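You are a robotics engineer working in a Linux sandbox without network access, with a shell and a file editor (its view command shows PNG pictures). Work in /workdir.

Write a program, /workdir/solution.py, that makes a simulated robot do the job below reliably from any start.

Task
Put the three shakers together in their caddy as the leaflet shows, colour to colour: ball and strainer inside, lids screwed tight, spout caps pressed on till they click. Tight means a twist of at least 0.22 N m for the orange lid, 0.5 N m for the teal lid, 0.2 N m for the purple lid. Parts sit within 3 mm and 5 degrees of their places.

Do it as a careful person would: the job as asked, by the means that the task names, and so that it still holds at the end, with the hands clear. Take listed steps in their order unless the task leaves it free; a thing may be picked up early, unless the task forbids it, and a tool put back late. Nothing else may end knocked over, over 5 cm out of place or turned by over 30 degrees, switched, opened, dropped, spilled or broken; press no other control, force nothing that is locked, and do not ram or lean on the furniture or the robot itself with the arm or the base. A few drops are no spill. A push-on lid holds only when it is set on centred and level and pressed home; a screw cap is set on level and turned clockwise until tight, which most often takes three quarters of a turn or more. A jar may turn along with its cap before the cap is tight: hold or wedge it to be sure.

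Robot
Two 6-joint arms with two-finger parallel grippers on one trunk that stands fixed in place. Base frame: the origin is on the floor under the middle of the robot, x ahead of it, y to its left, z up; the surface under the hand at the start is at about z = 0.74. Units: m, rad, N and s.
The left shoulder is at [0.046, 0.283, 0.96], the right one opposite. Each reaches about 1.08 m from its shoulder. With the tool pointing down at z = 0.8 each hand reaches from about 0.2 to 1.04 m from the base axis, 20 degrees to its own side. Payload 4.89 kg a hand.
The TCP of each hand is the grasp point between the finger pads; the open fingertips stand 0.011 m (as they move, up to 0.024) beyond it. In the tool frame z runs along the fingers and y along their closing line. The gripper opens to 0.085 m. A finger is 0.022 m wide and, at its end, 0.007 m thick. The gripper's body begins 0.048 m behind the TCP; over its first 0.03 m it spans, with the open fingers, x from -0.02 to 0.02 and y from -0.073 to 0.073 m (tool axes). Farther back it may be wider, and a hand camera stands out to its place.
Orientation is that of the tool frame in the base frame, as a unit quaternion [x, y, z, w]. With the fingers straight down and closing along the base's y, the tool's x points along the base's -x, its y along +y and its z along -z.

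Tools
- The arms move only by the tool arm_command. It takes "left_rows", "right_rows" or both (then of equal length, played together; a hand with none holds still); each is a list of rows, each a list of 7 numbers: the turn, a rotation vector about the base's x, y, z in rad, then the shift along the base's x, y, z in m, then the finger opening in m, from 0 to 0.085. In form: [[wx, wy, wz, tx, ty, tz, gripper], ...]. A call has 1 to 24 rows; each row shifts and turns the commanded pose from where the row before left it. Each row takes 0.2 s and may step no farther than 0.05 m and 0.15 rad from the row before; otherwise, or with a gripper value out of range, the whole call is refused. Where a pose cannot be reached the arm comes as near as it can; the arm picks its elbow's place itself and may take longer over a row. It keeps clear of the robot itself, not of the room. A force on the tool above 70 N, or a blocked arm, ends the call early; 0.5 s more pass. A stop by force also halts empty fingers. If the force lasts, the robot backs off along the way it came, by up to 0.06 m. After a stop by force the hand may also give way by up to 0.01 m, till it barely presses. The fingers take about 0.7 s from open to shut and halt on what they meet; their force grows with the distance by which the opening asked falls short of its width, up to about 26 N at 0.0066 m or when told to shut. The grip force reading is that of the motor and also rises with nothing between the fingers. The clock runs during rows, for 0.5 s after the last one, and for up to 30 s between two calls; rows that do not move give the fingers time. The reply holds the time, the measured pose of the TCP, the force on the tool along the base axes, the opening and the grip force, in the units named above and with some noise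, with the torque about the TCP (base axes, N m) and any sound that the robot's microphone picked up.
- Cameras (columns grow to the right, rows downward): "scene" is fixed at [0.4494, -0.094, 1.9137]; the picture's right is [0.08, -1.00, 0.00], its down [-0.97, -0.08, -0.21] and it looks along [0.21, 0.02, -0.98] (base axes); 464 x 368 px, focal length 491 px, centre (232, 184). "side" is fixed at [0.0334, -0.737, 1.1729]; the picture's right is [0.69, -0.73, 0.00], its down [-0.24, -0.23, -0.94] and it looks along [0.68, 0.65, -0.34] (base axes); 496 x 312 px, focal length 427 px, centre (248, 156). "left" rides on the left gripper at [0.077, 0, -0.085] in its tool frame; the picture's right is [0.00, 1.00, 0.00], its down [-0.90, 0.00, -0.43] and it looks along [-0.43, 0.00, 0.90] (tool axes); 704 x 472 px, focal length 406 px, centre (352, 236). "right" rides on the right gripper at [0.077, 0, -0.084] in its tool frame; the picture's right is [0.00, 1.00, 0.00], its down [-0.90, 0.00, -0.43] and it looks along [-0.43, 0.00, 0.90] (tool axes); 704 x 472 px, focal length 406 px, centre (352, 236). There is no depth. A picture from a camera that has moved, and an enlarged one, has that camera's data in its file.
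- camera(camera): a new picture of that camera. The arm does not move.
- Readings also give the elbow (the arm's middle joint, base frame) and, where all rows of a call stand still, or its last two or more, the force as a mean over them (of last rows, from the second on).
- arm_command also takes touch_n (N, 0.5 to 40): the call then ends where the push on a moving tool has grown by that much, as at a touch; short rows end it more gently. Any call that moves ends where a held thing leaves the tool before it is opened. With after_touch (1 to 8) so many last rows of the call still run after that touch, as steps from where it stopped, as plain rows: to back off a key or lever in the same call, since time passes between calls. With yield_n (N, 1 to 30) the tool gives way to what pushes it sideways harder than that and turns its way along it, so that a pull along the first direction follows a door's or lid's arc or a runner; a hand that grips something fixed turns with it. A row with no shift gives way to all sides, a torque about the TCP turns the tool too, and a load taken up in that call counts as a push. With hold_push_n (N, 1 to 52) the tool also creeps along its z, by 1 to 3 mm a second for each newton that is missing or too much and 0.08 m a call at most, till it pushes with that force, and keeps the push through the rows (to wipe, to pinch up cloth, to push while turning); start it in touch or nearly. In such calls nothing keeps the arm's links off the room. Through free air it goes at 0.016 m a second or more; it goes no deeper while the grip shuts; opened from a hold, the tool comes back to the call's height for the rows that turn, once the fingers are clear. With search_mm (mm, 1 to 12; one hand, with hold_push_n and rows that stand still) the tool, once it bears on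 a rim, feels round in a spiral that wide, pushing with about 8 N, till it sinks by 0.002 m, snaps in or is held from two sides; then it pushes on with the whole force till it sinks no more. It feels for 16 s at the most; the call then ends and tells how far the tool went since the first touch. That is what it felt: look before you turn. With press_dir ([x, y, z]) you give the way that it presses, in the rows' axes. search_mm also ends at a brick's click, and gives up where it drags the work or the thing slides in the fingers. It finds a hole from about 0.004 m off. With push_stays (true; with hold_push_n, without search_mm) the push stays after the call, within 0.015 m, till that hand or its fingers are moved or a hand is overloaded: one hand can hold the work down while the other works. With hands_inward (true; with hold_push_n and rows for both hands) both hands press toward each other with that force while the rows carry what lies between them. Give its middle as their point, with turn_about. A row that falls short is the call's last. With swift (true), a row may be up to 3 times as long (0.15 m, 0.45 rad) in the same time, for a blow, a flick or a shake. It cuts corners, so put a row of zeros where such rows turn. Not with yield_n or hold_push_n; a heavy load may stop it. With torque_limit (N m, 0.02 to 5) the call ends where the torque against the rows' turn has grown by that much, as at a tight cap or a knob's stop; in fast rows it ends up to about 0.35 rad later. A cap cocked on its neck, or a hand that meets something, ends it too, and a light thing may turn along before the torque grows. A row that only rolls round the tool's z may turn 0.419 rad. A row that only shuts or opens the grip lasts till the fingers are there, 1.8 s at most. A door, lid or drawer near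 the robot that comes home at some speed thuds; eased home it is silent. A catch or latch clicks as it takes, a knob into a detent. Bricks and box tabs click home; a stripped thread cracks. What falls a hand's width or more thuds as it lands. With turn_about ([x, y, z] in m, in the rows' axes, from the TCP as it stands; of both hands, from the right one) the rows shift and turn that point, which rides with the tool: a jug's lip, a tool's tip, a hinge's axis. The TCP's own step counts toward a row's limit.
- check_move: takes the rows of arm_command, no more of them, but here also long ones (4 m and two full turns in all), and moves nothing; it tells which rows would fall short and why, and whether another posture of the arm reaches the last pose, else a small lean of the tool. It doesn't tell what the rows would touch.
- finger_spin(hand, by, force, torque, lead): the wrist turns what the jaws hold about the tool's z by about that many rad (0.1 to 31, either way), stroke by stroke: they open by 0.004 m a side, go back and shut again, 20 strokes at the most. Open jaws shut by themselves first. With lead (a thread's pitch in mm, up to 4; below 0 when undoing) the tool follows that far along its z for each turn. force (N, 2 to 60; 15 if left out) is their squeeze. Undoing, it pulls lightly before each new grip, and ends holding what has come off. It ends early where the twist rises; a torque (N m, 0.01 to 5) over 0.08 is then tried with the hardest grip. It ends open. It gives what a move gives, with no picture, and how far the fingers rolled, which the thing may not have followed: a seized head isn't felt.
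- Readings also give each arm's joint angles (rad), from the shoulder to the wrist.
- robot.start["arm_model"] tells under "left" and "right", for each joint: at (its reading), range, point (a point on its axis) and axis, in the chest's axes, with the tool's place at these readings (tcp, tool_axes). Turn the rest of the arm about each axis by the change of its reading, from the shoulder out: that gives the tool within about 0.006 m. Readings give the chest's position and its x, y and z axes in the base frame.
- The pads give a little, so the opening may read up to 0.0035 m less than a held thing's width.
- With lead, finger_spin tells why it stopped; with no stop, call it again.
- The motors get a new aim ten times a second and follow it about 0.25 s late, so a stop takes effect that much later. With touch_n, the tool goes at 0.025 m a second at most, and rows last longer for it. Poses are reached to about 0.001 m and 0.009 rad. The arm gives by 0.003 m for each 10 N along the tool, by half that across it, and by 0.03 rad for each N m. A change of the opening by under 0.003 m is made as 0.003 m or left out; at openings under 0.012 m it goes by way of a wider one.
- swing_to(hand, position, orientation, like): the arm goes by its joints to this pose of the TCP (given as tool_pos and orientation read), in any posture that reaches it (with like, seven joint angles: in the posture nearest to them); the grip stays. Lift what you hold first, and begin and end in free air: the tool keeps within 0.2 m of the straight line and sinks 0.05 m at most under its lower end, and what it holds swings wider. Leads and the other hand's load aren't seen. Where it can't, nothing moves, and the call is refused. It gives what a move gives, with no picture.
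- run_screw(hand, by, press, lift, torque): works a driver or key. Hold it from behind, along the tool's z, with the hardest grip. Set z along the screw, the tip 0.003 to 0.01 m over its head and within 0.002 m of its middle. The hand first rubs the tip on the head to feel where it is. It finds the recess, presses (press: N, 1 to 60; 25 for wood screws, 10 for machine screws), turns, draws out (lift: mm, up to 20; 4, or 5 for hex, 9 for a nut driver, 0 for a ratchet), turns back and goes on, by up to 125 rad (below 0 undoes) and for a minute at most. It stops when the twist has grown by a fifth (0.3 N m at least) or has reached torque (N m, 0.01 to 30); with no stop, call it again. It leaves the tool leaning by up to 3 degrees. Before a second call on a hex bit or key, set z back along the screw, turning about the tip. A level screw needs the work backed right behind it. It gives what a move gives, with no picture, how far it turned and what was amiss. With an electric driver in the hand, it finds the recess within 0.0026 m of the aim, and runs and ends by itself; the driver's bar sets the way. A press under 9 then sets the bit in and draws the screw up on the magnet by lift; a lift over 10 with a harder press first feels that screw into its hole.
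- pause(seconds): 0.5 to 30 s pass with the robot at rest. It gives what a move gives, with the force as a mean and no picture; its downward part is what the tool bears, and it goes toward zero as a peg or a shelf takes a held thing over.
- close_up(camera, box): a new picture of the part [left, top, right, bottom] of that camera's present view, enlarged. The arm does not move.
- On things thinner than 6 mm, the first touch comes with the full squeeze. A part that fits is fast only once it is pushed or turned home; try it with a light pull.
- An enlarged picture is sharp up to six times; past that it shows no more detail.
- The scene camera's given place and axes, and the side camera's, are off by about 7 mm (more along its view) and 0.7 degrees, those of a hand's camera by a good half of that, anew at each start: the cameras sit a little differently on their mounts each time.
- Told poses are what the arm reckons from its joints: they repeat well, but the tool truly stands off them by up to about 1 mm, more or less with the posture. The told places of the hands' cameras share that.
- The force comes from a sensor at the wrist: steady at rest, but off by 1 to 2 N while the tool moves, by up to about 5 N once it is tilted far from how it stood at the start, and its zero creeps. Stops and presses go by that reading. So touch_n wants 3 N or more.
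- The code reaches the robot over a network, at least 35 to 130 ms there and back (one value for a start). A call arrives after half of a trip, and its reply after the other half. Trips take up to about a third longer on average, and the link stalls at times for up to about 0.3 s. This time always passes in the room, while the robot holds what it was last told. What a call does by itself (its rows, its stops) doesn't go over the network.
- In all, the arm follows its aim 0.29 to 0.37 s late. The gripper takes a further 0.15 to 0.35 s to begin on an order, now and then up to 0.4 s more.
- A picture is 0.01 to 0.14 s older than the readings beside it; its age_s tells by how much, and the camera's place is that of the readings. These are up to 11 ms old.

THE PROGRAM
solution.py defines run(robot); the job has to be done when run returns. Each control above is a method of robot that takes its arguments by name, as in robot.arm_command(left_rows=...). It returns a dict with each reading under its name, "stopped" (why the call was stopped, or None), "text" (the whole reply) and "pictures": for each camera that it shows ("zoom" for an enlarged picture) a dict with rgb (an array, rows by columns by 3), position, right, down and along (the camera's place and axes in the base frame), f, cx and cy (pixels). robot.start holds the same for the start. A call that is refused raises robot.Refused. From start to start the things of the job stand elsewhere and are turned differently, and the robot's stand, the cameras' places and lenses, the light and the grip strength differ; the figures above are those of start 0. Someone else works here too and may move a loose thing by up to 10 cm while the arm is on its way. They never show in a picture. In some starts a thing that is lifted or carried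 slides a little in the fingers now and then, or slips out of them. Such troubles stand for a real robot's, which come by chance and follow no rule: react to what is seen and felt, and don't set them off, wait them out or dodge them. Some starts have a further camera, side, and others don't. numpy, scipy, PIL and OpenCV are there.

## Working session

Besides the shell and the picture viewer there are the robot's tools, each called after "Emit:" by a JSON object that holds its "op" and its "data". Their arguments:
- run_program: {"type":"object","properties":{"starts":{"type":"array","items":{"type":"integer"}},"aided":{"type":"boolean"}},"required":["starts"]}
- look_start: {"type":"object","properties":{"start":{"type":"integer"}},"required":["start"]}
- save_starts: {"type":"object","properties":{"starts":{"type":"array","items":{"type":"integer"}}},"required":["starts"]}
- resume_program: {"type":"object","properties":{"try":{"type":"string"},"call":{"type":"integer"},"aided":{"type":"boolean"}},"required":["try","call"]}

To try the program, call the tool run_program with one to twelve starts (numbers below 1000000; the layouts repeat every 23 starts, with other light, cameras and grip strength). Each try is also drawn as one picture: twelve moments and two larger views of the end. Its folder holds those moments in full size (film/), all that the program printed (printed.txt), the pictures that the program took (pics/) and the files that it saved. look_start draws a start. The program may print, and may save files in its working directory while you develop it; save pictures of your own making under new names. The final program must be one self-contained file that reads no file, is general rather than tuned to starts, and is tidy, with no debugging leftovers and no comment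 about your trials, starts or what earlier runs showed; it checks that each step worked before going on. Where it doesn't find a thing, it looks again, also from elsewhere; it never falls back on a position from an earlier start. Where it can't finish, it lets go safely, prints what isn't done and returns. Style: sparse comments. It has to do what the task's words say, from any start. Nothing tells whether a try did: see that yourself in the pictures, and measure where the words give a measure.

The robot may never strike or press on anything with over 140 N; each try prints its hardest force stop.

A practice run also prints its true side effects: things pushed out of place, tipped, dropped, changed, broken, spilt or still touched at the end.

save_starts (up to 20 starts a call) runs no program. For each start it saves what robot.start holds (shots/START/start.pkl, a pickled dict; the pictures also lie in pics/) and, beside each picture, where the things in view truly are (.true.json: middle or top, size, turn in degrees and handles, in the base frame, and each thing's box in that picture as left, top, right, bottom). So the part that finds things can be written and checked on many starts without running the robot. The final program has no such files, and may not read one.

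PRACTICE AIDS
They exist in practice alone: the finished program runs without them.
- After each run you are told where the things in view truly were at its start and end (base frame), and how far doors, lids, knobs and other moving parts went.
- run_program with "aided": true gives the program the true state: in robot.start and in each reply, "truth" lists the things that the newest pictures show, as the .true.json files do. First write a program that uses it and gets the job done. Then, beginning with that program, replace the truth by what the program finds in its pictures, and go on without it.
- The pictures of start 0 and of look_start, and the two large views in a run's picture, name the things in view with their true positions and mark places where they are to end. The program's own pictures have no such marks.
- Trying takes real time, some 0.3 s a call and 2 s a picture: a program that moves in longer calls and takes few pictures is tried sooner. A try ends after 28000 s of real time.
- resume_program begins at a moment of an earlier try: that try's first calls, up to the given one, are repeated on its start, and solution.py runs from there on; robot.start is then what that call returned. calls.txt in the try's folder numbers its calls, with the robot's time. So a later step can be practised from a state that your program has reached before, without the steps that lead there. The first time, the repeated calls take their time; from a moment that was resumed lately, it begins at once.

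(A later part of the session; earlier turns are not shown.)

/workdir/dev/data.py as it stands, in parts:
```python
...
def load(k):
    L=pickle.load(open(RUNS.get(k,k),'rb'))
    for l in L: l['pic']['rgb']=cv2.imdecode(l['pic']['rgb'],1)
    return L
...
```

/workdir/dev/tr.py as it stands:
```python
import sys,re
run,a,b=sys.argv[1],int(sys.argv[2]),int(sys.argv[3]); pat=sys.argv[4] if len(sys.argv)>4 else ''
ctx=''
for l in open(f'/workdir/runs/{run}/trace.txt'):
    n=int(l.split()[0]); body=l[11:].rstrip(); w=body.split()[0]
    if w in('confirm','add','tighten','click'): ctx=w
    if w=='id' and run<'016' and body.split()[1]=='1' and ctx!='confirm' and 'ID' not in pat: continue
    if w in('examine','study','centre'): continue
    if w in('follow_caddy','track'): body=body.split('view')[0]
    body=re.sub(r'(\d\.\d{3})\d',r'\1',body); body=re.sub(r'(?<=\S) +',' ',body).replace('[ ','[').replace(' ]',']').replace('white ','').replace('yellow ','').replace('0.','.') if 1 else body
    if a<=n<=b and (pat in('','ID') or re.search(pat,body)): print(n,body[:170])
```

Emit:
{"op": "run_program", "data": {"starts": [272,274,263,264,259,254,260,261,265,266,267,268]}}

```text
start 272: the program ran to its end; ended at 1034 s after 570 calls; force stops 0; side effects: none; picture: runs/022_start272/film.png
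truly, at the start (base frame, m): shaker caddy middle [0.695, -0.12, 0.766], turned -90.0 degrees; orange shaker cup middle [0.582, 0.287, 0.803], turned 150.0 degrees; mixing ball middle [0.751, -0.299, 0.763], turned 145.0 degrees; white strainer middle [0.761, 0.372, 0.751], turned -103.0 degrees; teal shaker cup middle [0.751, 0.275, 0.803], turned 77.0 degrees; mixing ball middle [0.561, -0.252, 0.755], turned -72.0 degrees; white strainer middle [0.862, 0.184, 0.755], turned 14.0 degrees; purple shaker cup middle [0.784, -0.124, 0.803], turned 172.0 degrees; mixing ball middle [0.584, -0.374, 0.763], turned -113.0 degrees; white strainer middle [0.577, 0.113, 0.759], turned -153.0 degrees; orange lid middle [0.642, -0.564, 0.768], turned 81.0 degrees; orange spout cap middle [0.448, -0.249, 0.749], turned -140.0 degrees; teal lid middle [0.762, -0.386, 0.77], turned 6.0 degrees; teal spout cap middle [0.603, -0.14, 0.757], turned -175.0 degrees; purple lid middle [0.848, -0.56, 0.767], turned -162.0 degrees; purple spout cap middle [0.609, -0.202, 0.757], turned 45.0 degrees
truly, at the end (base frame, m): shaker caddy middle [0.695, -0.12, 0.766], turned -90.0 degrees; orange shaker cup middle [0.696, -0.024, 0.809], turned 19.0 degrees; mixing ball middle [0.702, -0.21, 0.773], turned -8.0 degrees; white strainer middle [0.696, -0.12, 0.867], turned 111.0 degrees; teal shaker cup middle [0.696, -0.12, 0.809], turned -88.0 degrees; mixing ball middle [0.695, -0.027, 0.773], turned 142.0 degrees; white strainer middle [0.696, -0.214, 0.867], turned 88.0 degrees; purple shaker cup middle [0.696, -0.214, 0.809], turned 2.0 degrees; mixing ball middle [0.696, -0.119, 0.773], turned 87.0 degrees; white strainer middle [0.695, -0.024, 0.867], turned 97.0 degrees;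 orange lid middle [0.696, -0.024, 0.874], turned 104.0 degrees; orange spout cap middle [0.696, -0.024, 0.893], turned -167.0 degrees; teal lid middle [0.696, -0.12, 0.875], turned 35.0 degrees; teal spout cap middle [0.696, -0.12, 0.893], turned 136.0 degrees; purple lid middle [0.696, -0.214, 0.874], turned -122.0 degrees; purple spout cap middle [0.696, -0.214, 0.893], turned 20.0 degrees
the fingers missed the white strainer
the white strainer is not where it was
orange shaker: done, lid tight at 0.80 N m
teal shaker: done, lid tight at 0.90 N m
purple shaker: done, lid tight at 0.72 N m
[sim 1034 s, calls 571, pictures 122, real 1106 s, cpu 79 s]

start 274: the program ran to its end; ended at 1062 s after 605 calls; force stops 0; side effects: none; picture: runs/022_start274/film.png
truly, at the start (base frame, m): shaker caddy middle [0.645, -0.12, 0.766], turned -90.0 degrees; orange shaker cup middle [0.561, -0.054, 0.803], turned -95.0 degrees; mixing ball middle [0.496, -0.162, 0.755], turned -147.0 degrees; white strainer middle [0.469, 0.005, 0.751], turned 38.0 degrees; teal shaker cup middle [0.887, 0.119, 0.765], turned 83.0 degrees; mixing ball middle [0.557, -0.185, 0.763], turned -178.0 degrees; white strainer middle [0.954, 0.255, 0.752], turned 180.0 degrees; purple shaker cup middle [0.537, 0.156, 0.803], turned -44.0 degrees; mixing ball middle [0.757, -0.602, 0.755], turned 107.0 degrees; white strainer middle [0.712, 0.252, 0.759], turned 26.0 degrees; orange lid middle [0.504, -0.416, 0.767], turned 35.0 degrees; orange spout cap middle [0.59, -0.582, 0.749], turned -82.0 degrees; teal lid middle [0.769, -0.523, 0.77], turned -57.0 degrees; teal spout cap middle [0.37, -0.511, 0.749], turned -79.0 degrees; purple lid middle [0.743, -0.366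, 0.77], turned -134.0 degrees; purple spout cap middle [0.483, -0.223, 0.749], turned 46.0 degrees
truly, at the end (base frame, m): shaker caddy middle [0.646, -0.12, 0.766], turned -90.0 degrees; orange shaker cup middle [0.646, -0.025, 0.809], turned 164.0 degrees; mixing ball middle [0.653, -0.026, 0.773], turned 50.0 degrees; white strainer middle [0.646, -0.215, 0.867], turned -59.0 degrees; teal shaker cup middle [0.647, -0.12, 0.809], turned -149.0 degrees; mixing ball middle [0.649, -0.119, 0.773], turned -17.0 degrees; white strainer middle [0.646, -0.025, 0.867], turned 58.0 degrees; purple shaker cup middle [0.646, -0.214, 0.809], turned -165.0 degrees; mixing ball middle [0.648, -0.214, 0.773], turned 22.0 degrees; white strainer middle [0.647, -0.12, 0.867], turned -138.0 degrees; orange lid middle [0.646, -0.025, 0.874], turned 37.0 degrees; orange spout cap middle [0.646, -0.025, 0.893], turned -43.0 degrees; teal lid middle [0.647, -0.12, 0.875], turned -34.0 degrees; teal spout cap middle [0.647, -0.12, 0.893], turned -62.0 degrees; purple lid middle [0.646, -0.214, 0.874], turned -99.0 degrees; purple spout cap middle [0.646, -0.214, 0.893], turned 17.0 degrees
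there is no room to grasp the teal cup
orange shaker: done, lid tight at 0.69 N m
teal shaker: done, lid tight at 0.91 N m
purple shaker: done, lid tight at 0.71 N m
[sim 1062 s, calls 606, pictures 126, real 1127 s, cpu 88 s]

start 263: the program ran to its end; ended at 1088 s after 610 calls; force stops 0; side effects: none; picture: runs/022_start263/film.png
truly, at the start (base frame, m): shaker caddy middle [0.595, -0.17, 0.766], turned -90.0 degrees; orange shaker cup middle [0.391, -0.028, 0.766], turned 89.0 degrees; mixing ball middle [0.611, -0.489, 0.767], turned -179.0 degrees; white strainer middle [0.677, 0.137, 0.759], turned 42.0 degrees; teal shaker cup middle [0.595, 0.022, 0.803], turned 132.0 degrees; mixing ball middle [0.48, -0.201, 0.763], turned 105.0 degrees; white strainer middle [0.676, 0.266, 0.758], turned 79.0 degrees; purple shaker cup middle [0.688, -0.018, 0.803], turned 88.0 degrees; mixing ball middle [0.755, -0.613, 0.755], turned 64.0 degrees; white strainer middle [0.492, 0.133, 0.759], turned 102.0 degrees; orange lid middle [0.46, -0.374, 0.768], turned 6.0 degrees; orange spout cap middle [0.466, -0.598, 0.753], turned 75.0 degrees; teal lid middle [0.456, -0.461, 0.767], turned -80.0 degrees; teal spout cap middle [0.666, -0.257, 0.757], turned 21.0 degrees; purple lid middle [0.644, -0.624, 0.767], turned 141.0 degrees; purple spout cap middle [0.51, -0.648, 0.749], turned -176.0 degrees
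truly, at the end (base frame, m): shaker caddy middle [0.596, -0.17, 0.766], turned -90.0 degrees; orange shaker cup middle [0.597, -0.076, 0.809], turned 138.0 degrees; mixing ball middle [0.597, -0.266, 0.773], turned 41.0 degrees; white strainer middle [0.597, -0.265, 0.867], turned -61.0 degrees; teal shaker cup middle [0.597, -0.171, 0.809], turned 15.0 degrees; mixing ball middle [0.593, -0.174, 0.773], turned -70.0 degrees; white strainer middle [0.597, -0.077, 0.867], turned -47.0 degrees; purple shaker cup middle [0.597, -0.265, 0.809], turned 10.0 degrees; mixing ball middle [0.594, -0.082, 0.773], turned -62.0 degrees; white strainer middle [0.597, -0.17, 0.867], turned -20.0 degrees; orange lid middle [0.597, -0.076, 0.874], turned 1.0 degrees; orange spout cap middle [0.597, -0.076, 0.893], turned 67.0 degrees; teal lid middle [0.597, -0.171, 0.875], turned -65.0 degrees; teal spout cap middle [0.597, -0.171, 0.893], turned -115.0 degrees; purple lid middle [0.597, -0.265, 0.874], turned -162.0 degrees; purple spout cap middle [0.597, -0.265, 0.893], turned -152.0 degrees
the teal cap does not go in
orange shaker: done, lid tight at 0.63 N m
teal shaker: done, lid tight at 0.90 N m
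purple shaker: done, lid tight at 0.80 N m
[sim 1088 s, calls 611, pictures 129, real 1176 s, cpu 82 s]

start 264: the program ran to its end; ended at 1081 s after 599 calls; force stops 0; side effects: none; picture: runs/022_start264/film.png
truly, at the start (base frame, m): shaker caddy middle [0.695, -0.02, 0.766], turned -90.0 degrees; orange shaker cup middle [0.734, 0.261, 0.803], turned 83.0 degrees; mixing ball middle [0.6, -0.396, 0.763], turned -45.0 degrees; white strainer middle [0.568, 0.08, 0.757], turned 24.0 degrees; teal shaker cup middle [0.788, 0.344, 0.803], turned 93.0 degrees; mixing ball middle [0.616, -0.174, 0.763], turned 104.0 degrees; white strainer middle [0.664, 0.355, 0.759], turned -142.0 degrees; purple shaker cup middle [0.738, 0.493, 0.795], turned 176.0 degrees; mixing ball middle [0.806, -0.119, 0.763], turned 52.0 degrees; white strainer middle [0.576, 0.155, 0.759], turned 178.0 degrees; orange lid middle [0.826, -0.454, 0.768], turned -127.0 degrees; orange spout cap middle [0.61, -0.106, 0.757], turned 69.0 degrees; teal lid middle [0.788, -0.225, 0.77], turned -90.0 degrees; teal spout cap middle [0.556, -0.227, 0.753], turned 81.0 degrees; purple lid middle [0.68, -0.528, 0.762], turned -72.0 degrees; purple spout cap middle [0.448, -0.187, 0.749], turned 53.0 degrees
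truly, at the end (base frame, m): shaker caddy middle [0.696, -0.02, 0.766], turned -90.0 degrees; orange shaker cup middle [0.697, 0.075, 0.809], turned -77.0 degrees; mixing ball middle [0.696, -0.017, 0.773], turned 157.0 degrees; white strainer middle [0.697, 0.075, 0.867], turned -94.0 degrees; teal shaker cup middle [0.697, -0.019, 0.809], turned -48.0 degrees; mixing ball middle [0.696, -0.112, 0.773], turned -47.0 degrees; white strainer middle [0.696, -0.019, 0.867], turned 71.0 degrees; purple shaker cup middle [0.697, -0.114, 0.809], turned -9.0 degrees; mixing ball middle [0.7, 0.077, 0.773], turned -132.0 degrees; white strainer middle [0.697, -0.114, 0.867], turned 60.0 degrees; orange lid middle [0.697, 0.075, 0.874], turned -115.0 degrees; orange spout cap middle [0.697, 0.075, 0.893], turned 34.0 degrees; teal lid middle [0.697, -0.019, 0.875], turned -65.0 degrees; teal spout cap middle [0.697, -0.019, 0.893], turned 108.0 degrees; purple lid middle [0.697, -0.114, 0.874], turned -28.0 degrees; purple spout cap middle [0.697, -0.114, 0.893], turned 17.0 degrees
orange shaker: done, lid tight at 0.65 N m
teal shaker: done, lid tight at 0.92 N m
purple shaker: done, lid tight at 0.82 N m
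[sim 1081 s, calls 600, pictures 139, real 1125 s, cpu 85 s]

start 259: the program ran to its end; ended at 1144 s after 628 calls; force stops 0; side effects: none; picture: runs/022_start259/film.png
truly, at the start (base frame, m): shaker caddy middle [0.595, -0.02, 0.766], turned -90.0 degrees; orange shaker cup middle [0.771, 0.238, 0.799], turned 9.0 degrees; mixing ball middle [0.622, -0.205, 0.763], turned -173.0 degrees; white strainer middle [0.614, 0.415, 0.758], turned -55.0 degrees; teal shaker cup middle [0.841, 0.259, 0.795], turned -65.0 degrees; mixing ball middle [0.511, -0.163, 0.763], turned -62.0 degrees; white strainer middle [0.466, 0.224, 0.757], turned 90.0 degrees; purple shaker cup middle [0.693, 0.072, 0.803], turned 83.0 degrees; mixing ball middle [0.613, -0.468, 0.755], turned -66.0 degrees; white strainer middle [0.652, 0.234, 0.759], turned -96.0 degrees; orange lid middle [0.677, -0.339, 0.77], turned -141.0 degrees; orange spout cap middle [0.43, -0.198, 0.749], turned -142.0 degrees; teal lid middle [0.804, -0.48, 0.762], turned -65.0 degrees; teal spout cap middle [0.532, -0.468, 0.753], turned 174.0 degrees; purple lid middle [0.882, -0.359, 0.762], turned 84.0 degrees; purple spout cap middle [0.754, -0.301, 0.754], turned -97.0 degrees
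truly, at the end (base frame, m): shaker caddy middle [0.596, -0.02, 0.766], turned -90.0 degrees; orange shaker cup middle [0.596, 0.076, 0.809], turned -138.0 degrees; mixing ball middle [0.596, -0.116, 0.773], turned -20.0 degrees; white strainer middle [0.596, 0.076, 0.867], turned 155.0 degrees; teal shaker cup middle [0.597, -0.019, 0.809], turned 129.0 degrees; mixing ball middle [0.6, 0.081, 0.773], turned 90.0 degrees; white strainer middle [0.596, -0.019, 0.867], turned -38.0 degrees; purple shaker cup middle [0.597, -0.115, 0.809], turned -33.0 degrees; mixing ball middle [0.602, -0.023, 0.773], turned -120.0 degrees; white strainer middle [0.597, -0.115, 0.867], turned 131.0 degrees; orange lid middle [0.596, 0.076, 0.874], turned -117.0 degrees; orange spout cap middle [0.596, 0.076, 0.893], turned -172.0 degrees; teal lid middle [0.597, -0.019, 0.875], turned -50.0 degrees; teal spout cap middle [0.597, -0.019, 0.893], turned 50.0 degrees; purple lid middle [0.597, -0.115, 0.874], turned 87.0 degrees; purple spout cap middle [0.597, -0.115, 0.893], turned -116.0 degrees
orange shaker: done, lid tight at 0.61 N m
teal shaker: done, lid tight at 0.92 N m
purple shaker: done, lid tight at 0.64 N m
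[sim 1144 s, calls 629, pictures 148, real 1226 s, cpu 96 s]

start 254: the program ran to its end; ended at 1079 s after 581 calls; force stops 0; side effects: none; picture: runs/022_start254/film.png
truly, at the start (base frame, m): shaker caddy middle [0.645, 0.03, 0.766], turned -90.0 degrees; orange shaker cup middle [0.437, 0.372, 0.766], turned 81.0 degrees; mixing ball middle [0.739, -0.368, 0.763], turned 68.0 degrees; white strainer middle [0.654, 0.302, 0.759], turned -113.0 degrees; teal shaker cup middle [0.544, 0.512, 0.795], turned 155.0 degrees; mixing ball middle [0.622, -0.427, 0.755], turned 36.0 degrees; white strainer middle [0.513, 0.198, 0.756], turned -67.0 degrees; purple shaker cup middle [0.491, 0.103, 0.795], turned 176.0 degrees; mixing ball middle [0.536, -0.153, 0.763], turned -94.0 degrees; white strainer middle [0.9, 0.34, 0.751], turned 167.0 degrees; orange lid middle [0.927, -0.314, 0.762], turned -90.0 degrees; orange spout cap middle [0.523, -0.409, 0.753], turned 160.0 degrees; teal lid middle [0.404, -0.134, 0.762], turned -174.0 degrees; teal spout cap middle [0.791, -0.329, 0.757], turned 2.0 degrees; purple lid middle [0.724, -0.22, 0.77], turned -136.0 degrees; purple spout cap middle [0.435, -0.258, 0.749], turned 158.0 degrees
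truly, at the end (base frame, m): shaker caddy middle [0.646, 0.029, 0.766], turned -90.0 degrees; orange shaker cup middle [0.647, 0.125, 0.809], turned 99.0 degrees; mixing ball middle [0.643, -0.07, 0.773], turned -82.0 degrees; white strainer middle [0.647, -0.067, 0.867], turned 116.0 degrees; teal shaker cup middle [0.647, 0.03, 0.809], turned -9.0 degrees; mixing ball middle [0.652, 0.121, 0.773], turned -167.0 degrees; white strainer middle [0.647, 0.125, 0.867], turned 175.0 degrees; purple shaker cup middle [0.647, -0.066, 0.809], turned 52.0 degrees; mixing ball middle [0.65, 0.035, 0.773], turned 88.0 degrees; white strainer middle [0.647, 0.03, 0.867], turned 29.0 degrees; orange lid middle [0.647, 0.125, 0.874], turned -60.0 degrees; orange spout cap middle [0.647, 0.125, 0.893], turned 90.0 degrees; teal lid middle [0.647, 0.03, 0.875], turned -173.0 degrees; teal spout cap middle [0.647, 0.03, 0.893], turned -2.0 degrees; purple lid middle [0.647, -0.066, 0.874], turned -119.0 degrees; purple spout cap middle [0.647, -0.066, 0.893], turned 137.0 degrees
orange shaker: done, lid tight at 0.73 N m
teal shaker: done, lid tight at 0.90 N m
purple shaker: done, lid tight at 0.60 N m
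[sim 1079 s, calls 582, pictures 126, real 1187 s, cpu 77 s]

start 260: the program ran to its end; ended at 965 s after 543 calls; force stops 0; side effects: none; picture: runs/022_start260/film.png
truly, at the start (base frame, m): shaker caddy middle [0.582, -0.126, 0.766], turned -90.0 degrees; orange shaker cup middle [0.516, 0.385, 0.795], turned 22.0 degrees; mixing ball middle [0.769, -0.561, 0.755], turned -134.0 degrees; white strainer middle [0.872, 0.159, 0.751], turned 46.0 degrees; teal shaker cup middle [0.499, 0.061, 0.803], turned 93.0 degrees; mixing ball middle [0.543, -0.616, 0.755], turned -105.0 degrees; white strainer middle [0.466, 0.303, 0.759], turned 84.0 degrees; purple shaker cup middle [0.558, 0.162, 0.803], turned -112.0 degrees; mixing ball middle [0.659, -0.211, 0.763], turned 147.0 degrees; white strainer middle [0.451, 0.136, 0.757], turned 84.0 degrees; orange lid middle [0.608, -0.638, 0.762], turned -12.0 degrees; orange spout cap middle [0.524, -0.39, 0.757], turned -63.0 degrees; teal lid middle [0.67, -0.408, 0.77], turned -54.0 degrees; teal spout cap middle [0.477, -0.437, 0.757], turned 172.0 degrees; purple lid middle [0.488, -0.309, 0.77], turned 3.0 degrees; purple spout cap middle [0.463, -0.184, 0.757], turned 133.0 degrees
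truly, at the end (base frame, m): shaker caddy middle [0.583, -0.126, 0.766], turned -90.0 degrees; orange shaker cup middle [0.584, -0.031, 0.809], turned -124.0 degrees; mixing ball middle [0.59, -0.034, 0.773], turned 122.0 degrees; white strainer middle [0.584, -0.126, 0.867], turned -82.0 degrees; teal shaker cup middle [0.584, -0.126, 0.809], turned -45.0 degrees; mixing ball middle [0.582, -0.13, 0.773], turned 135.0 degrees; white strainer middle [0.585, -0.22, 0.867], turned -52.0 degrees; purple shaker cup middle [0.584, -0.22, 0.809], turned 134.0 degrees; mixing ball middle [0.587, -0.214, 0.773], turned -57.0 degrees; white strainer middle [0.584, -0.031, 0.867], turned 5.0 degrees; orange lid middle [0.584, -0.031, 0.874], turned 69.0 degrees; orange spout cap middle [0.584, -0.031, 0.893], turned -63.0 degrees; teal lid middle [0.584, -0.126, 0.875], turned -52.0 degrees; teal spout cap middle [0.584, -0.126, 0.893], turned 175.0 degrees; purple lid middle [0.584, -0.22, 0.874], turned -10.0 degrees; purple spout cap middle [0.584, -0.22, 0.893], turned 105.0 degrees
orange shaker: done, lid tight at 0.77 N m
teal shaker: done, lid tight at 0.90 N m
purple shaker: done, lid tight at 0.81 N m
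[sim 965 s, calls 544, pictures 117, real 1070 s, cpu 66 s]

start 261: the program ran to its end; ended at 1073 s after 649 calls; force stops 0; side effects: none; picture: runs/022_start261/film.png
truly, at the start (base frame, m): shaker caddy middle [0.638, -0.121, 0.766], turned -89.0 degrees; orange shaker cup middle [0.546, -0.115, 0.803], turned 148.0 degrees; mixing ball middle [0.578, -0.43, 0.763], turned 39.0 degrees; white strainer middle [0.502, 0.211, 0.756], turned -98.0 degrees; teal shaker cup middle [0.823, 0.242, 0.795], turned 159.0 degrees; mixing ball middle [0.79, -0.404, 0.763], turned 23.0 degrees; white strainer middle [0.441, -0.004, 0.751], turned -1.0 degrees; purple shaker cup middle [0.668, 0.104, 0.803], turned 27.0 degrees; mixing ball middle [0.537, -0.274, 0.763], turned -70.0 degrees; white strainer middle [0.708, 0.289, 0.759], turned -170.0 degrees; orange lid middle [0.506, -0.435, 0.768], turned -92.0 degrees; orange spout cap middle [0.894, -0.529, 0.749], turned -172.0 degrees; teal lid middle [0.738, -0.309, 0.77], turned 116.0 degrees; teal spout cap middle [0.724, -0.417, 0.757], turned 17.0 degrees; purple lid middle [0.58, -0.627, 0.762], turned 73.0 degrees; purple spout cap middle [0.722, -0.147, 0.757], turned -142.0 degrees
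truly, at the end (base frame, m): shaker caddy middle [0.64, -0.121, 0.766], turned -89.0 degrees; orange shaker cup middle [0.639, -0.027, 0.809], turned 53.0 degrees; mixing ball middle [0.646, -0.213, 0.773], turned -103.0 degrees; white strainer middle [0.639, -0.027, 0.867], turned 144.0 degrees; teal shaker cup middle [0.64, -0.121, 0.809], turned -14.0 degrees; mixing ball middle [0.64, -0.027, 0.773], turned -126.0 degrees; white strainer middle [0.643, -0.216, 0.867], turned -104.0 degrees; purple shaker cup middle [0.643, -0.216, 0.809], turned -98.0 degrees; mixing ball middle [0.64, -0.118, 0.773], turned 121.0 degrees; white strainer middle [0.639, -0.121, 0.867], turned 45.0 degrees; orange lid middle [0.639, -0.027, 0.874], turned -61.0 degrees; orange spout cap middle [0.639, -0.027, 0.893], turned -168.0 degrees; teal lid middle [0.64, -0.121, 0.875], turned 145.0 degrees; teal spout cap middle [0.64, -0.121, 0.893], turned 21.0 degrees; purple lid middle [0.643, -0.216, 0.874], turned 92.0 degrees; purple spout cap middle [0.643, -0.216, 0.893], turned 150.0 degrees
the purple cap has not clicked
the purple cap has not clicked
the purple cap has not clicked
the purple cap has not clicked
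the purple cap has not clicked
the purple cap has not clicked
orange shaker: done, lid tight at 0.70 N m
teal shaker: done, lid tight at 0.89 N m
purple shaker: not done: click
[sim 1073 s, calls 650, pictures 121, real 1182 s, cpu 78 s]

start 265: the program ran to its end; ended at 948 s after 539 calls; force stops 0; side effects: none; picture: runs/022_start265/film.png
truly, at the start (base frame, m): shaker caddy middle [0.645, -0.07, 0.766], turned -90.0 degrees; orange shaker cup middle [0.617, 0.174, 0.803], turned -116.0 degrees; mixing ball middle [0.669, -0.528, 0.755], turned -96.0 degrees; white strainer middle [0.675, 0.446, 0.751], turned -123.0 degrees; teal shaker cup middle [0.611, 0.293, 0.803], turned 73.0 degrees; mixing ball middle [0.75, -0.244, 0.763], turned 83.0 degrees; white strainer middle [0.55, 0.45, 0.751], turned 1.0 degrees; purple shaker cup middle [0.742, 0.093, 0.803], turned 123.0 degrees; mixing ball middle [0.811, -0.46, 0.755], turned 174.0 degrees; white strainer middle [0.858, 0.262, 0.751], turned 8.0 degrees; orange lid middle [0.808, -0.327, 0.768], turned 97.0 degrees; orange spout cap middle [0.71, -0.414, 0.757], turned -107.0 degrees; teal lid middle [0.385, -0.273, 0.762], turned 167.0 degrees; teal spout cap middle [0.516, -0.445, 0.754], turned -160.0 degrees; purple lid middle [0.745, -0.115, 0.77], turned 76.0 degrees; purple spout cap middle [0.549, 0.036, 0.757], turned 142.0 degrees
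truly, at the end (base frame, m): shaker caddy middle [0.645, -0.07, 0.766], turned -90.0 degrees; orange shaker cup middle [0.646, 0.025, 0.809], turned 154.0 degrees; mixing ball middle [0.648, -0.076, 0.773], turned 166.0 degrees; white strainer middle [0.646, 0.024, 0.867], turned 85.0 degrees; teal shaker cup middle [0.645, -0.07, 0.809], turned -63.0 degrees; mixing ball middle [0.647, -0.165, 0.773], turned -78.0 degrees; white strainer middle [0.645, -0.07, 0.867], turned -161.0 degrees; purple shaker cup middle [0.646, -0.165, 0.809], turned -27.0 degrees; mixing ball middle [0.647, 0.025, 0.773], turned 29.0 degrees; white strainer middle [0.646, -0.165, 0.867], turned -131.0 degrees; orange lid middle [0.646, 0.025, 0.874], turned 84.0 degrees; orange spout cap middle [0.646, 0.025, 0.893], turned -111.0 degrees; teal lid middle [0.645, -0.07, 0.875], turned 179.0 degrees; teal spout cap middle [0.645, -0.07, 0.893], turned -164.0 degrees; purple lid middle [0.646, -0.165, 0.874], turned 8.0 degrees; purple spout cap middle [0.646, -0.165, 0.893], turned -171.0 degrees
orange shaker: done, lid tight at 0.75 N m
teal shaker: done, lid tight at 0.88 N m
purple shaker: done, lid tight at 0.78 N m
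[sim 948 s, calls 540, pictures 115, real 1044 s, cpu 74 s]

start 266: the program ran to its end; ended at 1038 s after 566 calls; force stops 0; side effects: none; picture: runs/022_start266/film.png
truly, at the start (base frame, m): shaker caddy middle [0.595, -0.17, 0.766], turned -90.0 degrees; orange shaker cup middle [0.487, 0.255, 0.803], turned -23.0 degrees; mixing ball middle [0.684, -0.657, 0.755], turned -106.0 degrees; white strainer middle [0.582, 0.222, 0.759], turned -42.0 degrees; teal shaker cup middle [0.692, 0.307, 0.795], turned 163.0 degrees; mixing ball middle [0.687, -0.362, 0.763], turned -10.0 degrees; white strainer middle [0.483, -0.055, 0.759], turned -133.0 degrees; purple shaker cup middle [0.843, 0.172, 0.795], turned 119.0 degrees; mixing ball middle [0.55, -0.586, 0.763], turned 30.0 degrees; white strainer middle [0.655, 0.089, 0.759], turned -60.0 degrees; orange lid middle [0.472, -0.593, 0.767], turned -12.0 degrees; orange spout cap middle [0.672, -0.402, 0.757], turned 69.0 degrees; teal lid middle [0.877, -0.428, 0.762], turned -137.0 degrees; teal spout cap middle [0.496, -0.34, 0.757], turned 54.0 degrees; purple lid middle [0.502, -0.221, 0.77], turned 98.0 degrees; purple spout cap middle [0.79, -0.47, 0.749], turned -35.0 degrees
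truly, at the end (base frame, m): shaker caddy middle [0.596, -0.169, 0.766], turned -90.0 degrees; orange shaker cup middle [0.597, -0.073, 0.809], turned -149.0 degrees; mixing ball middle [0.602, -0.07, 0.773], turned 117.0 degrees; white strainer middle [0.596, -0.263, 0.867], turned -146.0 degrees; teal shaker cup middle [0.595, -0.168, 0.809], turned 9.0 degrees; mixing ball middle [0.598, -0.166, 0.773], turned 152.0 degrees; white strainer middle [0.597, -0.072, 0.867], turned 137.0 degrees; purple shaker cup middle [0.596, -0.263, 0.809], turned 22.0 degrees; mixing ball middle [0.593, -0.257, 0.773], turned -100.0 degrees; white strainer middle [0.595, -0.167, 0.867], turned -169.0 degrees; orange lid middle [0.597, -0.073, 0.874], turned 52.0 degrees; orange spout cap middle [0.597, -0.073, 0.893], turned 68.0 degrees; teal lid middle [0.595, -0.168, 0.875], turned -171.0 degrees; teal spout cap middle [0.595, -0.168, 0.893], turned 47.0 degrees; purple lid middle [0.596, -0.263, 0.874], turned 118.0 degrees; purple spout cap middle [0.596, -0.263, 0.893], turned -27.0 degrees
the fingers missed the teal cap
orange shaker: done, lid tight at 0.60 N m
teal shaker: done, lid tight at 0.90 N m
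purple shaker: done, lid tight at 0.77 N m
[sim 1038 s, calls 567, pictures 120, real 1127 s, cpu 72 s]

start 267: the program ran to its end; ended at 990 s after 556 calls; force stops 0; side effects: none; picture: runs/022_start267/film.png
truly, at the start (base frame, m): shaker caddy middle [0.595, -0.12, 0.766], turned -90.0 degrees; orange shaker cup middle [0.48, -0.058, 0.803], turned 153.0 degrees; mixing ball middle [0.489, -0.377, 0.763], turned 94.0 degrees; white strainer middle [0.849, 0.131, 0.751], turned -90.0 degrees; teal shaker cup middle [0.394, 0.135, 0.766], turned 87.0 degrees; mixing ball middle [0.441, -0.356, 0.755], turned 81.0 degrees; white strainer middle [0.703, -0.014, 0.759], turned 176.0 degrees; purple shaker cup middle [0.43, 0.359, 0.795], turned 61.0 degrees; mixing ball middle [0.495, -0.313, 0.763], turned 114.0 degrees; white strainer middle [0.631, 0.318, 0.757], turned 42.0 degrees; orange lid middle [0.746, -0.553, 0.767], turned -137.0 degrees; orange spout cap middle [0.757, -0.426, 0.753], turned -47.0 degrees; teal lid middle [0.693, -0.31, 0.77], turned 100.0 degrees; teal spout cap middle [0.546, -0.352, 0.757], turned -103.0 degrees; purple lid middle [0.488, -0.549, 0.768], turned -87.0 degrees; purple spout cap middle [0.349, -0.223, 0.749], turned -112.0 degrees
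truly, at the end (base frame, m): shaker caddy middle [0.595, -0.12, 0.766], turned -90.0 degrees; orange shaker cup middle [0.597, -0.025, 0.809], turned 53.0 degrees; mixing ball middle [0.59, -0.213, 0.773], turned -63.0 degrees; white strainer middle [0.597, -0.025, 0.867], turned 176.0 degrees; teal shaker cup middle [0.596, -0.12, 0.809], turned 37.0 degrees; mixing ball middle [0.596, -0.027, 0.773], turned -64.0 degrees; white strainer middle [0.594, -0.215, 0.867], turned 69.0 degrees; purple shaker cup middle [0.595, -0.215, 0.809], turned -78.0 degrees; mixing ball middle [0.59, -0.123, 0.773], turned -65.0 degrees; white strainer middle [0.596, -0.12, 0.867], turned -97.0 degrees; orange lid middle [0.597, -0.025, 0.874], turned -96.0 degrees; orange spout cap middle [0.597, -0.025, 0.893], turned -52.0 degrees; teal lid middle [0.596, -0.12, 0.875], turned 124.0 degrees; teal spout cap middle [0.596, -0.12, 0.893], turned -108.0 degrees; purple lid middle [0.595, -0.215, 0.874], turned -71.0 degrees; purple spout cap middle [0.595, -0.215, 0.893], turned -144.0 degrees
orange shaker: done, lid tight at 0.82 N m
teal shaker: done, lid tight at 0.88 N m
purple shaker: done, lid tight at 0.84 N m
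[sim 990 s, calls 557, pictures 118, real 1104 s, cpu 73 s]

start 268: the program ran to its end; ended at 1120 s after 615 calls; force stops 0; side effects: none; picture: runs/022_start268/film.png
truly, at the start (base frame, m): shaker caddy middle [0.645, -0.02, 0.766], turned -90.0 degrees; orange shaker cup middle [0.645, 0.467, 0.795], turned 100.0 degrees; mixing ball middle [0.661, -0.213, 0.763], turned 147.0 degrees; white strainer middle [0.51, 0.135, 0.756], turned -79.0 degrees; teal shaker cup middle [0.903, 0.247, 0.795], turned 43.0 degrees; mixing ball middle [0.525, -0.439, 0.763], turned 54.0 degrees; white strainer middle [0.539, 0.284, 0.759], turned -50.0 degrees; purple shaker cup middle [0.533, 0.022, 0.803], turned -89.0 degrees; mixing ball middle [0.815, -0.391, 0.755], turned -31.0 degrees; white strainer middle [0.641, 0.313, 0.759], turned -91.0 degrees; orange lid middle [0.657, -0.514, 0.762], turned 117.0 degrees; orange spout cap middle [0.738, -0.116, 0.757], turned -51.0 degrees; teal lid middle [0.58, -0.25, 0.77], turned -171.0 degrees; teal spout cap middle [0.448, -0.167, 0.749], turned 18.0 degrees; purple lid middle [0.527, -0.11, 0.77], turned 108.0 degrees; purple spout cap middle [0.87, -0.332, 0.749], turned -48.0 degrees
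truly, at the end (base frame, m): shaker caddy middle [0.646, -0.02, 0.766], turned -90.0 degrees; orange shaker cup middle [0.647, 0.075, 0.809], turned -45.0 degrees; mixing ball middle [0.644, -0.119, 0.773], turned -48.0 degrees; white strainer middle [0.647, 0.075, 0.867], turned 139.0 degrees; teal shaker cup middle [0.647, -0.019, 0.809], turned -117.0 degrees; mixing ball middle [0.65, -0.013, 0.773], turned -97.0 degrees; white strainer middle [0.647, -0.02, 0.867], turned 171.0 degrees; purple shaker cup middle [0.647, -0.115, 0.809], turned 172.0 degrees; mixing ball middle [0.649, 0.071, 0.773], turned -174.0 degrees; white strainer middle [0.647, -0.115, 0.867], turned 139.0 degrees; orange lid middle [0.647, 0.075, 0.874], turned 159.0 degrees; orange spout cap middle [0.647, 0.075, 0.893], turned -100.0 degrees; teal lid middle [0.647, -0.019, 0.875], turned -152.0 degrees; teal spout cap middle [0.647, -0.019, 0.893], turned -10.0 degrees; purple lid middle [0.647, -0.115, 0.874], turned 82.0 degrees; purple spout cap middle [0.647, -0.115, 0.893], turned -78.0 degrees
the fingers missed the white strainer
the white strainer is not where it was
orange shaker: done, lid tight at 0.65 N m
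teal shaker: done, lid tight at 0.91 N m
purple shaker: done, lid tight at 0.65 N m
[sim 1120 s, calls 616, pictures 144, real 1197 s, cpu 89 s]
```

```bash
cd /workdir; cp -r src src_v3; python dev/tr.py 022_start261 470 650 | cut -c1-190 | head -130
```

```text
474      forget <teal cap [.724 -.417 .756] tilt .0 sh .77>
475    aim right teal
477        -> <teal cap [.674 -.121 .936] tilt .3 sh .69>
477      track 
477        -> True
477      -> True
477    lower right teal
479         STOP stopped in row 8 (right hand): the force on the tool changed by as much as was asked; the commanded pose now l
479      -> True
479    press right 24
483         HEARD : snap
484      -> True
486    confirm right teal cap
489      id 1 <teal cap [.638 -.122 .892] tilt 1.4 sh .69> lead 8
489      -> True
489    -> True
489  add cap [orange, purple]
489    pick right <orange cap [.887 -.527 .757] tilt 27.9 sh .81>
493        id 2 <orange cap [.894 -.530 .749] tilt .6 sh .76> lead 13
493        = <orange cap [.894 -.530 .749] tilt .6 sh .76>
499      forget <orange cap [.893 -.530 .749] tilt .0 sh .76>
500    aim right orange
503        -> <orange cap [.673 -.025 .935] tilt .9 sh .62>
503      track 
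503        -> True
503      -> True
503    lower right orange
505         STOP stopped in row 8 (right hand): the force on the tool changed by as much as was asked; the commanded pose now l
505      -> True
505    press right 24
509         HEARD : snap
510      -> True
512    confirm right orange cap
515      id 1 <orange cap [.638 -.027 .893] tilt 1.4 sh .71> lead 8
515      -> True
515    -> True
515  add cap [purple]
515    pick right <purple cap [.721 -.146 .758] tilt 21.6 sh .87>
519        id 2 <purple cap [.722 -.147 .757] tilt 1.1 sh .78> lead 13
519        = <purple cap [.722 -.147 .757] tilt 1.1 sh .78>
525      forget <purple cap [.721 -.147 .757] tilt .0 sh .78>
526    aim right purple
528        -> <purple cap [.669 -.232 .937] tilt 2.4 sh .77>
528      track 
528        -> True
528      -> True
528    lower right purple
530         STOP stopped in row 8 (right hand): the force on the tool changed by as much as was asked; the commanded pose now l
530         HEARD : snap stopped in row 8 (right hand): the force on
530      -> True
530    press right 24
541      -> False
543    confirm right purple cap
546      id 1 <purple cap [.638 -.217 .892] tilt 1.3 sh .75> lead 9
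546      -> True
546    -> True
546  click purple
549       STOP stopped in row 9 (right hand): the force on the tool changed by as much as was asked; the commanded pose now l
549    press right 32
561      -> False
562    confirm right purple cap
565      id 1 <purple cap [.638 -.217 .892] tilt 1.5 sh .72> lead 9
565      -> True
565    !!! the purple cap has not clicked
565  click purple
568       STOP stopped in row 9 (right hand): the force on the tool changed by as much as was asked; the commanded pose now l
568    press right 32
580      -> False
581    confirm right purple cap
584      id 1 <purple cap [.638 -.216 .893] tilt 1.7 sh .70> lead 8
584      -> True
584    !!! the purple cap has not clicked
584  click purple
587       STOP stopped in row 9 (right hand): the force on the tool changed by as much as was asked; the commanded pose now l
587    press right 32
599      -> False
600    confirm right purple cap
603      id 1 <purple cap [.638 -.216 .893] tilt 1.5 sh .67> lead 7
603      -> True
603    !!! the purple cap has not clicked
603  click purple
607    confirm right purple cap
610      id 1 <purple cap [.638 -.216 .893] tilt 1.6 sh .68> lead 7
610      -> True
610    !!! the purple cap has not clicked
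610  click purple
613       STOP stopped in row 9 (right hand): the force on the tool changed by as much as was asked; the commanded pose now l
613    press right 32
625      -> False
626    confirm right purple cap
629      id 1 <purple cap [.638 -.216 .893] tilt 1.8 sh .68> lead 7
629      -> True
629    !!! the purple cap has not clicked
629  click purple
632       STOP stopped in row 9 (right hand): the force on the tool changed by as much as was asked; the commanded pose now l
632    press right 32
644      -> False
645    confirm right purple cap
648      id 1 <purple cap [.638 -.216 .893] tilt 1.7 sh .65> lead 7
648      -> True
648    !!! the purple cap has not clicked
```

View /workdir/runs/022_start261/film.png

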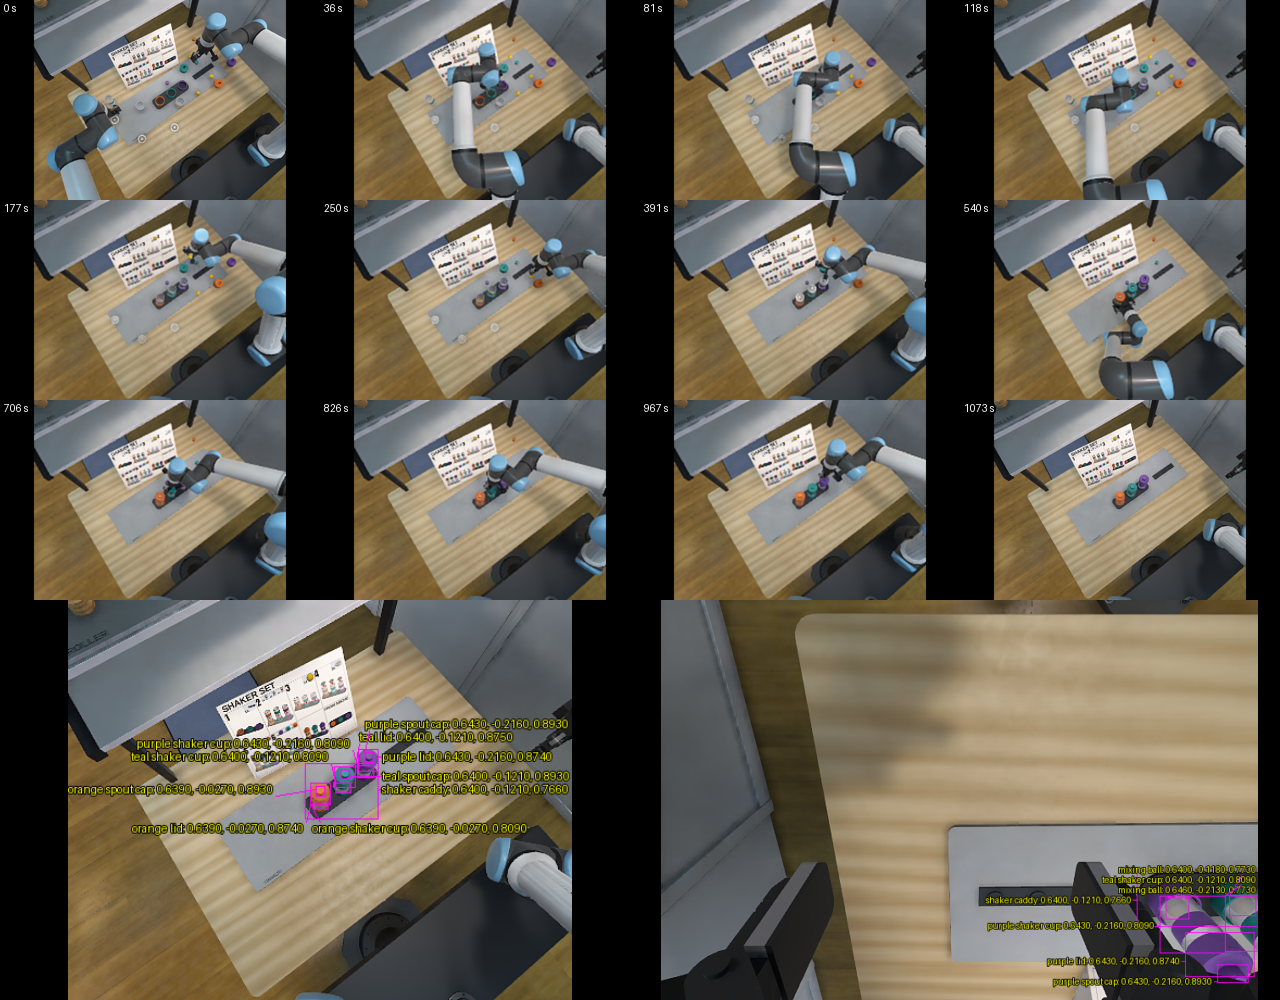

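```bash
cd /workdir; python dev/tr.py 022_start261 0 470 'purple (lid|cup)|centre|tighten|twist|hold_cup|STOP.*(torque|twist)|!!!' | cut -c1-150 | tail -60; python - <<'E'
import pickle,numpy as np
S=pickle.load(open('/workdir/runs/022_start261/snaps.pkl','rb'))
np.set_printoptions(precision=4,suppress=True,linewidth=200)
for n in sorted(S):
    if n>280:
        s=S[n]['shakers']['purple']; print(n,*[f"{k} {v[2][:2,3]}" for k,v in s.items() if isinstance(v,tuple) and k in('well','cup','lid')])
E
```

```text
28    <purple cup [.674 .105 .797] tilt 2.0 sh .65>
28    <purple lid [.581 -.629 .760] tilt .3 sh .88>
28    pick left <purple cup [.674 .105 .797] tilt 2.0 sh .65>
32        id 2 <purple cup [.669 .104 .803] tilt .1 sh .76> lead 88
32        = <purple cup [.669 .104 .803] tilt .1 sh .76>
38      forget <purple cup [.669 .104 .802] tilt .0 sh .76>
41        -> <purple cup [.676 -.215 .868] tilt .8 sh .77>
45    confirm left purple cup
48      id 1 <purple cup [.640 -.215 .809] tilt .3 sh .74> lead 40
232    pick right <purple lid [.581 -.629 .760] tilt .3 sh .88>
236        id 2 <purple lid [.579 -.627 .762] tilt .3 sh .77> lead 28
236        = <purple lid [.579 -.627 .762] tilt .3 sh .77>
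242      forget <purple lid [.579 -.627 .762] tilt .0 sh .77>
245        -> <purple lid [.671 -.232 .919] tilt .5 sh .76>
249    confirm right purple lid
252      id 1 <purple lid [.640 -.216 .880] tilt .2 sh .75> lead 31
272  tighten orange
292    hold_cup left orange
301    twist right orange
335  tighten purple
355    hold_cup left purple
364    twist right purple
400  tighten teal
420    hold_cup left teal
429    twist right teal
283 well [ 0.6407 -0.2154] cup [ 0.6398 -0.2157] lid [ 0.6409 -0.2167]
285 well [ 0.6407 -0.2154] cup [ 0.6398 -0.2157] lid [ 0.6409 -0.2167]
290 well [ 0.6407 -0.2154] cup [ 0.6398 -0.2157] lid [ 0.6409 -0.2167]
296 well [ 0.6407 -0.2154] cup [ 0.6398 -0.2157] lid [ 0.6409 -0.2167]
300 well [ 0.6407 -0.2154] cup [ 0.6398 -0.2157] lid [ 0.6409 -0.2167]
303 well [ 0.6407 -0.2154] cup [ 0.6398 -0.2157] lid [ 0.6409 -0.2167]
335 well [ 0.6407 -0.2154] cup [ 0.6398 -0.2157] lid [ 0.6409 -0.2167]
338 well [ 0.6407 -0.2154] cup [ 0.6398 -0.2157] lid [ 0.6409 -0.2167]
341 well [ 0.6407 -0.2154] cup [ 0.6405 -0.2166] lid [ 0.6405 -0.2166]
346 well [ 0.6407 -0.2154] cup [ 0.641 -0.217] lid [ 0.641 -0.217]
348 well [ 0.6407 -0.2154] cup [ 0.64   -0.2177] lid [ 0.64   -0.2177]
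353 well [ 0.6407 -0.2154] cup [ 0.6399 -0.2176] lid [ 0.6399 -0.2176]
359 well [ 0.6407 -0.2154] cup [ 0.6398 -0.218 ] lid [ 0.6398 -0.218 ]
363 well [ 0.6407 -0.2154] cup [ 0.6395 -0.2167] lid [ 0.6395 -0.2167]
366 well [ 0.6407 -0.2154] cup [ 0.6395 -0.2156] lid [ 0.6395 -0.2156]
400 well [ 0.6407 -0.2154] cup [ 0.6394 -0.2159] lid [ 0.6394 -0.2159]
403 well [ 0.6407 -0.2154] cup [ 0.6398 -0.2152] lid [ 0.6398 -0.2152]
406 well [ 0.6407 -0.2154] cup [ 0.6398 -0.2152] lid [ 0.6398 -0.2152]
411 well [ 0.6407 -0.2154] cup [ 0.6398 -0.2152] lid [ 0.6398 -0.2152]
413 well [ 0.6407 -0.2154] cup [ 0.6398 -0.2152] lid [ 0.6398 -0.2152]
418 well [ 0.6407 -0.2154] cup [ 0.6398 -0.2152] lid [ 0.6398 -0.2152]
424 well [ 0.6407 -0.2154] cup [ 0.6398 -0.2152] lid [ 0.6398 -0.2152]
428 well [ 0.6407 -0.2154] cup [ 0.6398 -0.2152] lid [ 0.6398 -0.2152]
431 well [ 0.6407 -0.2154] cup [ 0.6398 -0.2152] lid [ 0.6398 -0.2152]
462 well [ 0.6407 -0.2154] cup [ 0.6398 -0.2152] lid [ 0.6398 -0.2152]
466 well [ 0.6407 -0.2154] cup [ 0.6398 -0.2152] lid [ 0.6398 -0.2152]
468 well [ 0.6407 -0.2154] cup [ 0.6398 -0.2152] lid [ 0.6398 -0.2152]
471 well [ 0.6407 -0.2154] cup [ 0.6398 -0.2152] lid [ 0.6398 -0.2152]
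477 well [ 0.6407 -0.2154] cup [ 0.6398 -0.2152] lid [ 0.6398 -0.2152]
489 well [ 0.6407 -0.2154] cup [ 0.6398 -0.2152] lid [ 0.6398 -0.2152]
491 well [ 0.6407 -0.2154] cup [ 0.6398 -0.2152] lid [ 0.6398 -0.2152]
493 well [ 0.6407 -0.2154] cup [ 0.6398 -0.2152] lid [ 0.6398 -0.2152]
496 well [ 0.6407 -0.2154] cup [ 0.6398 -0.2152] lid [ 0.6398 -0.2152]
503 well [ 0.6407 -0.2154] cup [ 0.6398 -0.2152] lid [ 0.6398 -0.2152]
515 well [ 0.6407 -0.2154] cup [ 0.6398 -0.2152] lid [ 0.6398 -0.2152]
517 well [ 0.6407 -0.2154] cup [ 0.6398 -0.2152] lid [ 0.6398 -0.2152]
519 well [ 0.6407 -0.2154] cup [ 0.6398 -0.2152] lid [ 0.6398 -0.2152]
522 well [ 0.6407 -0.2154] cup [ 0.6398 -0.2152] lid [ 0.6398 -0.2152]
528 well [ 0.6407 -0.2154] cup [ 0.6398 -0.2152] lid [ 0.6398 -0.2152]
546 well [ 0.6407 -0.2154] cup [ 0.6383 -0.2169] lid [ 0.6383 -0.2169]
565 well [ 0.6407 -0.2154] cup [ 0.6383 -0.2169] lid [ 0.6383 -0.2169]
584 well [ 0.6407 -0.2154] cup [ 0.6383 -0.2169] lid [ 0.6383 -0.2169]
603 well [ 0.6407 -0.2154] cup [ 0.6383 -0.2169] lid [ 0.6383 -0.2169]
610 well [ 0.6407 -0.2154] cup [ 0.6383 -0.2169] lid [ 0.6383 -0.2169]
629 well [ 0.6407 -0.2154] cup [ 0.6383 -0.2169] lid [ 0.6383 -0.2169]
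648 well [ 0.6407 -0.2154] cup [ 0.6383 -0.2169] lid [ 0.6383 -0.2169]
```

```bash
cd /workdir; python dev/tr.py 022_start263 480 620 | cut -c1-170 | head -90
```

```text
481      -> .900
488      -> T[.596 -.171 .878] z[. . -1.] y[. 1. .]
488  add cap [orange, teal, purple]
488    pick right <purple cap [.505 -.644 .756] tilt 25.0 sh .82>
494        id 2 <purple cap [.51 -.647 .749] tilt 1.1 sh .77> lead 13
494        = <purple cap [.51 -.647 .749] tilt 1.1 sh .77>
500      forget <purple cap [.51 -.647 .749] tilt .0 sh .77>
501    aim right purple
503        -> <purple cap [.630 -.265 .935] tilt 1.1 sh .72>
503      track 
503        -> True
503      -> True
503    lower right purple
505         STOP stopped in row 8 (right hand): the force on the tool changed by as much as was asked; the commanded pose now l
505      -> True
505    press right 24
509         HEARD : snap
510      -> True
512    confirm right purple cap
515      id 1 <purple cap [.596 -.264 .892] tilt 1.1 sh .73> lead 9
515      -> True
515    -> True
515  add cap [orange, teal]
515    pick right <orange cap [.466 -.597 .752] tilt 24.3 sh .79>
519        id 2 <orange cap [.466 -.597 .752] tilt 22.6 sh .75> lead 13
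519        = <orange cap [.466 -.597 .752] tilt 22.6 sh .75>
525      forget <orange cap [.466 -.597 .752] tilt 21.8 sh .75>
526    aim right orange
528        -> <orange cap [.630 -.076 .935] tilt 1.4 sh .64>
528      track 
528        -> True
528      -> True
528    lower right orange
530         STOP stopped in row 8 (right hand): the force on the tool changed by as much as was asked; the commanded pose now l
530      -> True
530    press right 24
534         HEARD : snap
535      -> True
537    confirm right orange cap
540      id 1 <orange cap [.596 -.076 .892] tilt 1.0 sh .77> lead 10
540      -> True
540    -> True
540  add cap [teal]
540    pick right <teal cap [.668 -.254 .752] tilt 1.9 sh .85>
544        id 2 <teal cap [.666 -.256 .757] tilt 1.7 sh .76> lead 14
544        = <teal cap [.666 -.256 .757] tilt 1.7 sh .76>
551      forget <teal cap [.666 -.256 .757] tilt .0 sh .76>
552    aim right teal
555        -> <teal cap [.628 -.170 .939] tilt 1.6 sh .41>
555      track 
555        -> True
555      -> True
555    lower right teal
557         STOP stopped in row 3 (right hand): the force on the tool changed by as much as was asked; the commanded pose now l
558      -> False
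558    aim right teal
560        -> <teal cap [.628 -.171 .938] tilt 1.4 sh .38>
560      track 
560        -> True
560      -> True
560    lower right teal
562         STOP stopped in row 3 (right hand): the force on the tool changed by as much as was asked; the commanded pose now l
563      -> False
563    aim right teal
565        -> <teal cap [.633 -.170 .934] tilt 5.4 sh .31>
565      track 
565        -> True
565      -> True
565    lower right teal
567         STOP stopped in row 3 (right hand): the force on the tool changed by as much as was asked; the commanded pose now l
568      -> False
568    aim right teal
570        -> <teal cap [.628 -.171 .938] tilt .8 sh .34>
570      track 
570        -> True
570      -> True
570    lower right teal
572         STOP stopped in row 3 (right hand): the force on the tool changed by as much as was asked; the commanded pose now l
573      -> False
573    !!! the teal cap does not go in
574  set_down right
577       STOP stopped in row 8 (right hand): the force on the tool changed by as much as was asked; the commanded pose now l
579  add cap [teal]
579    pick left <teal cap [.401 -.171 .754] tilt .0 sh .00>
584        id 2 <teal cap [.405 -.178 .748] tilt 1.1 sh .72> lead 13
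584        = <teal cap [.405 -.178 .748] tilt 1.1 sh .72>
590      forget <teal cap [.405 -.178 .748] tilt .0 sh .72>
591    aim left teal
593        -> <teal cap [.632 -.171 .935] tilt 1.2 sh .60>
593      track 
```

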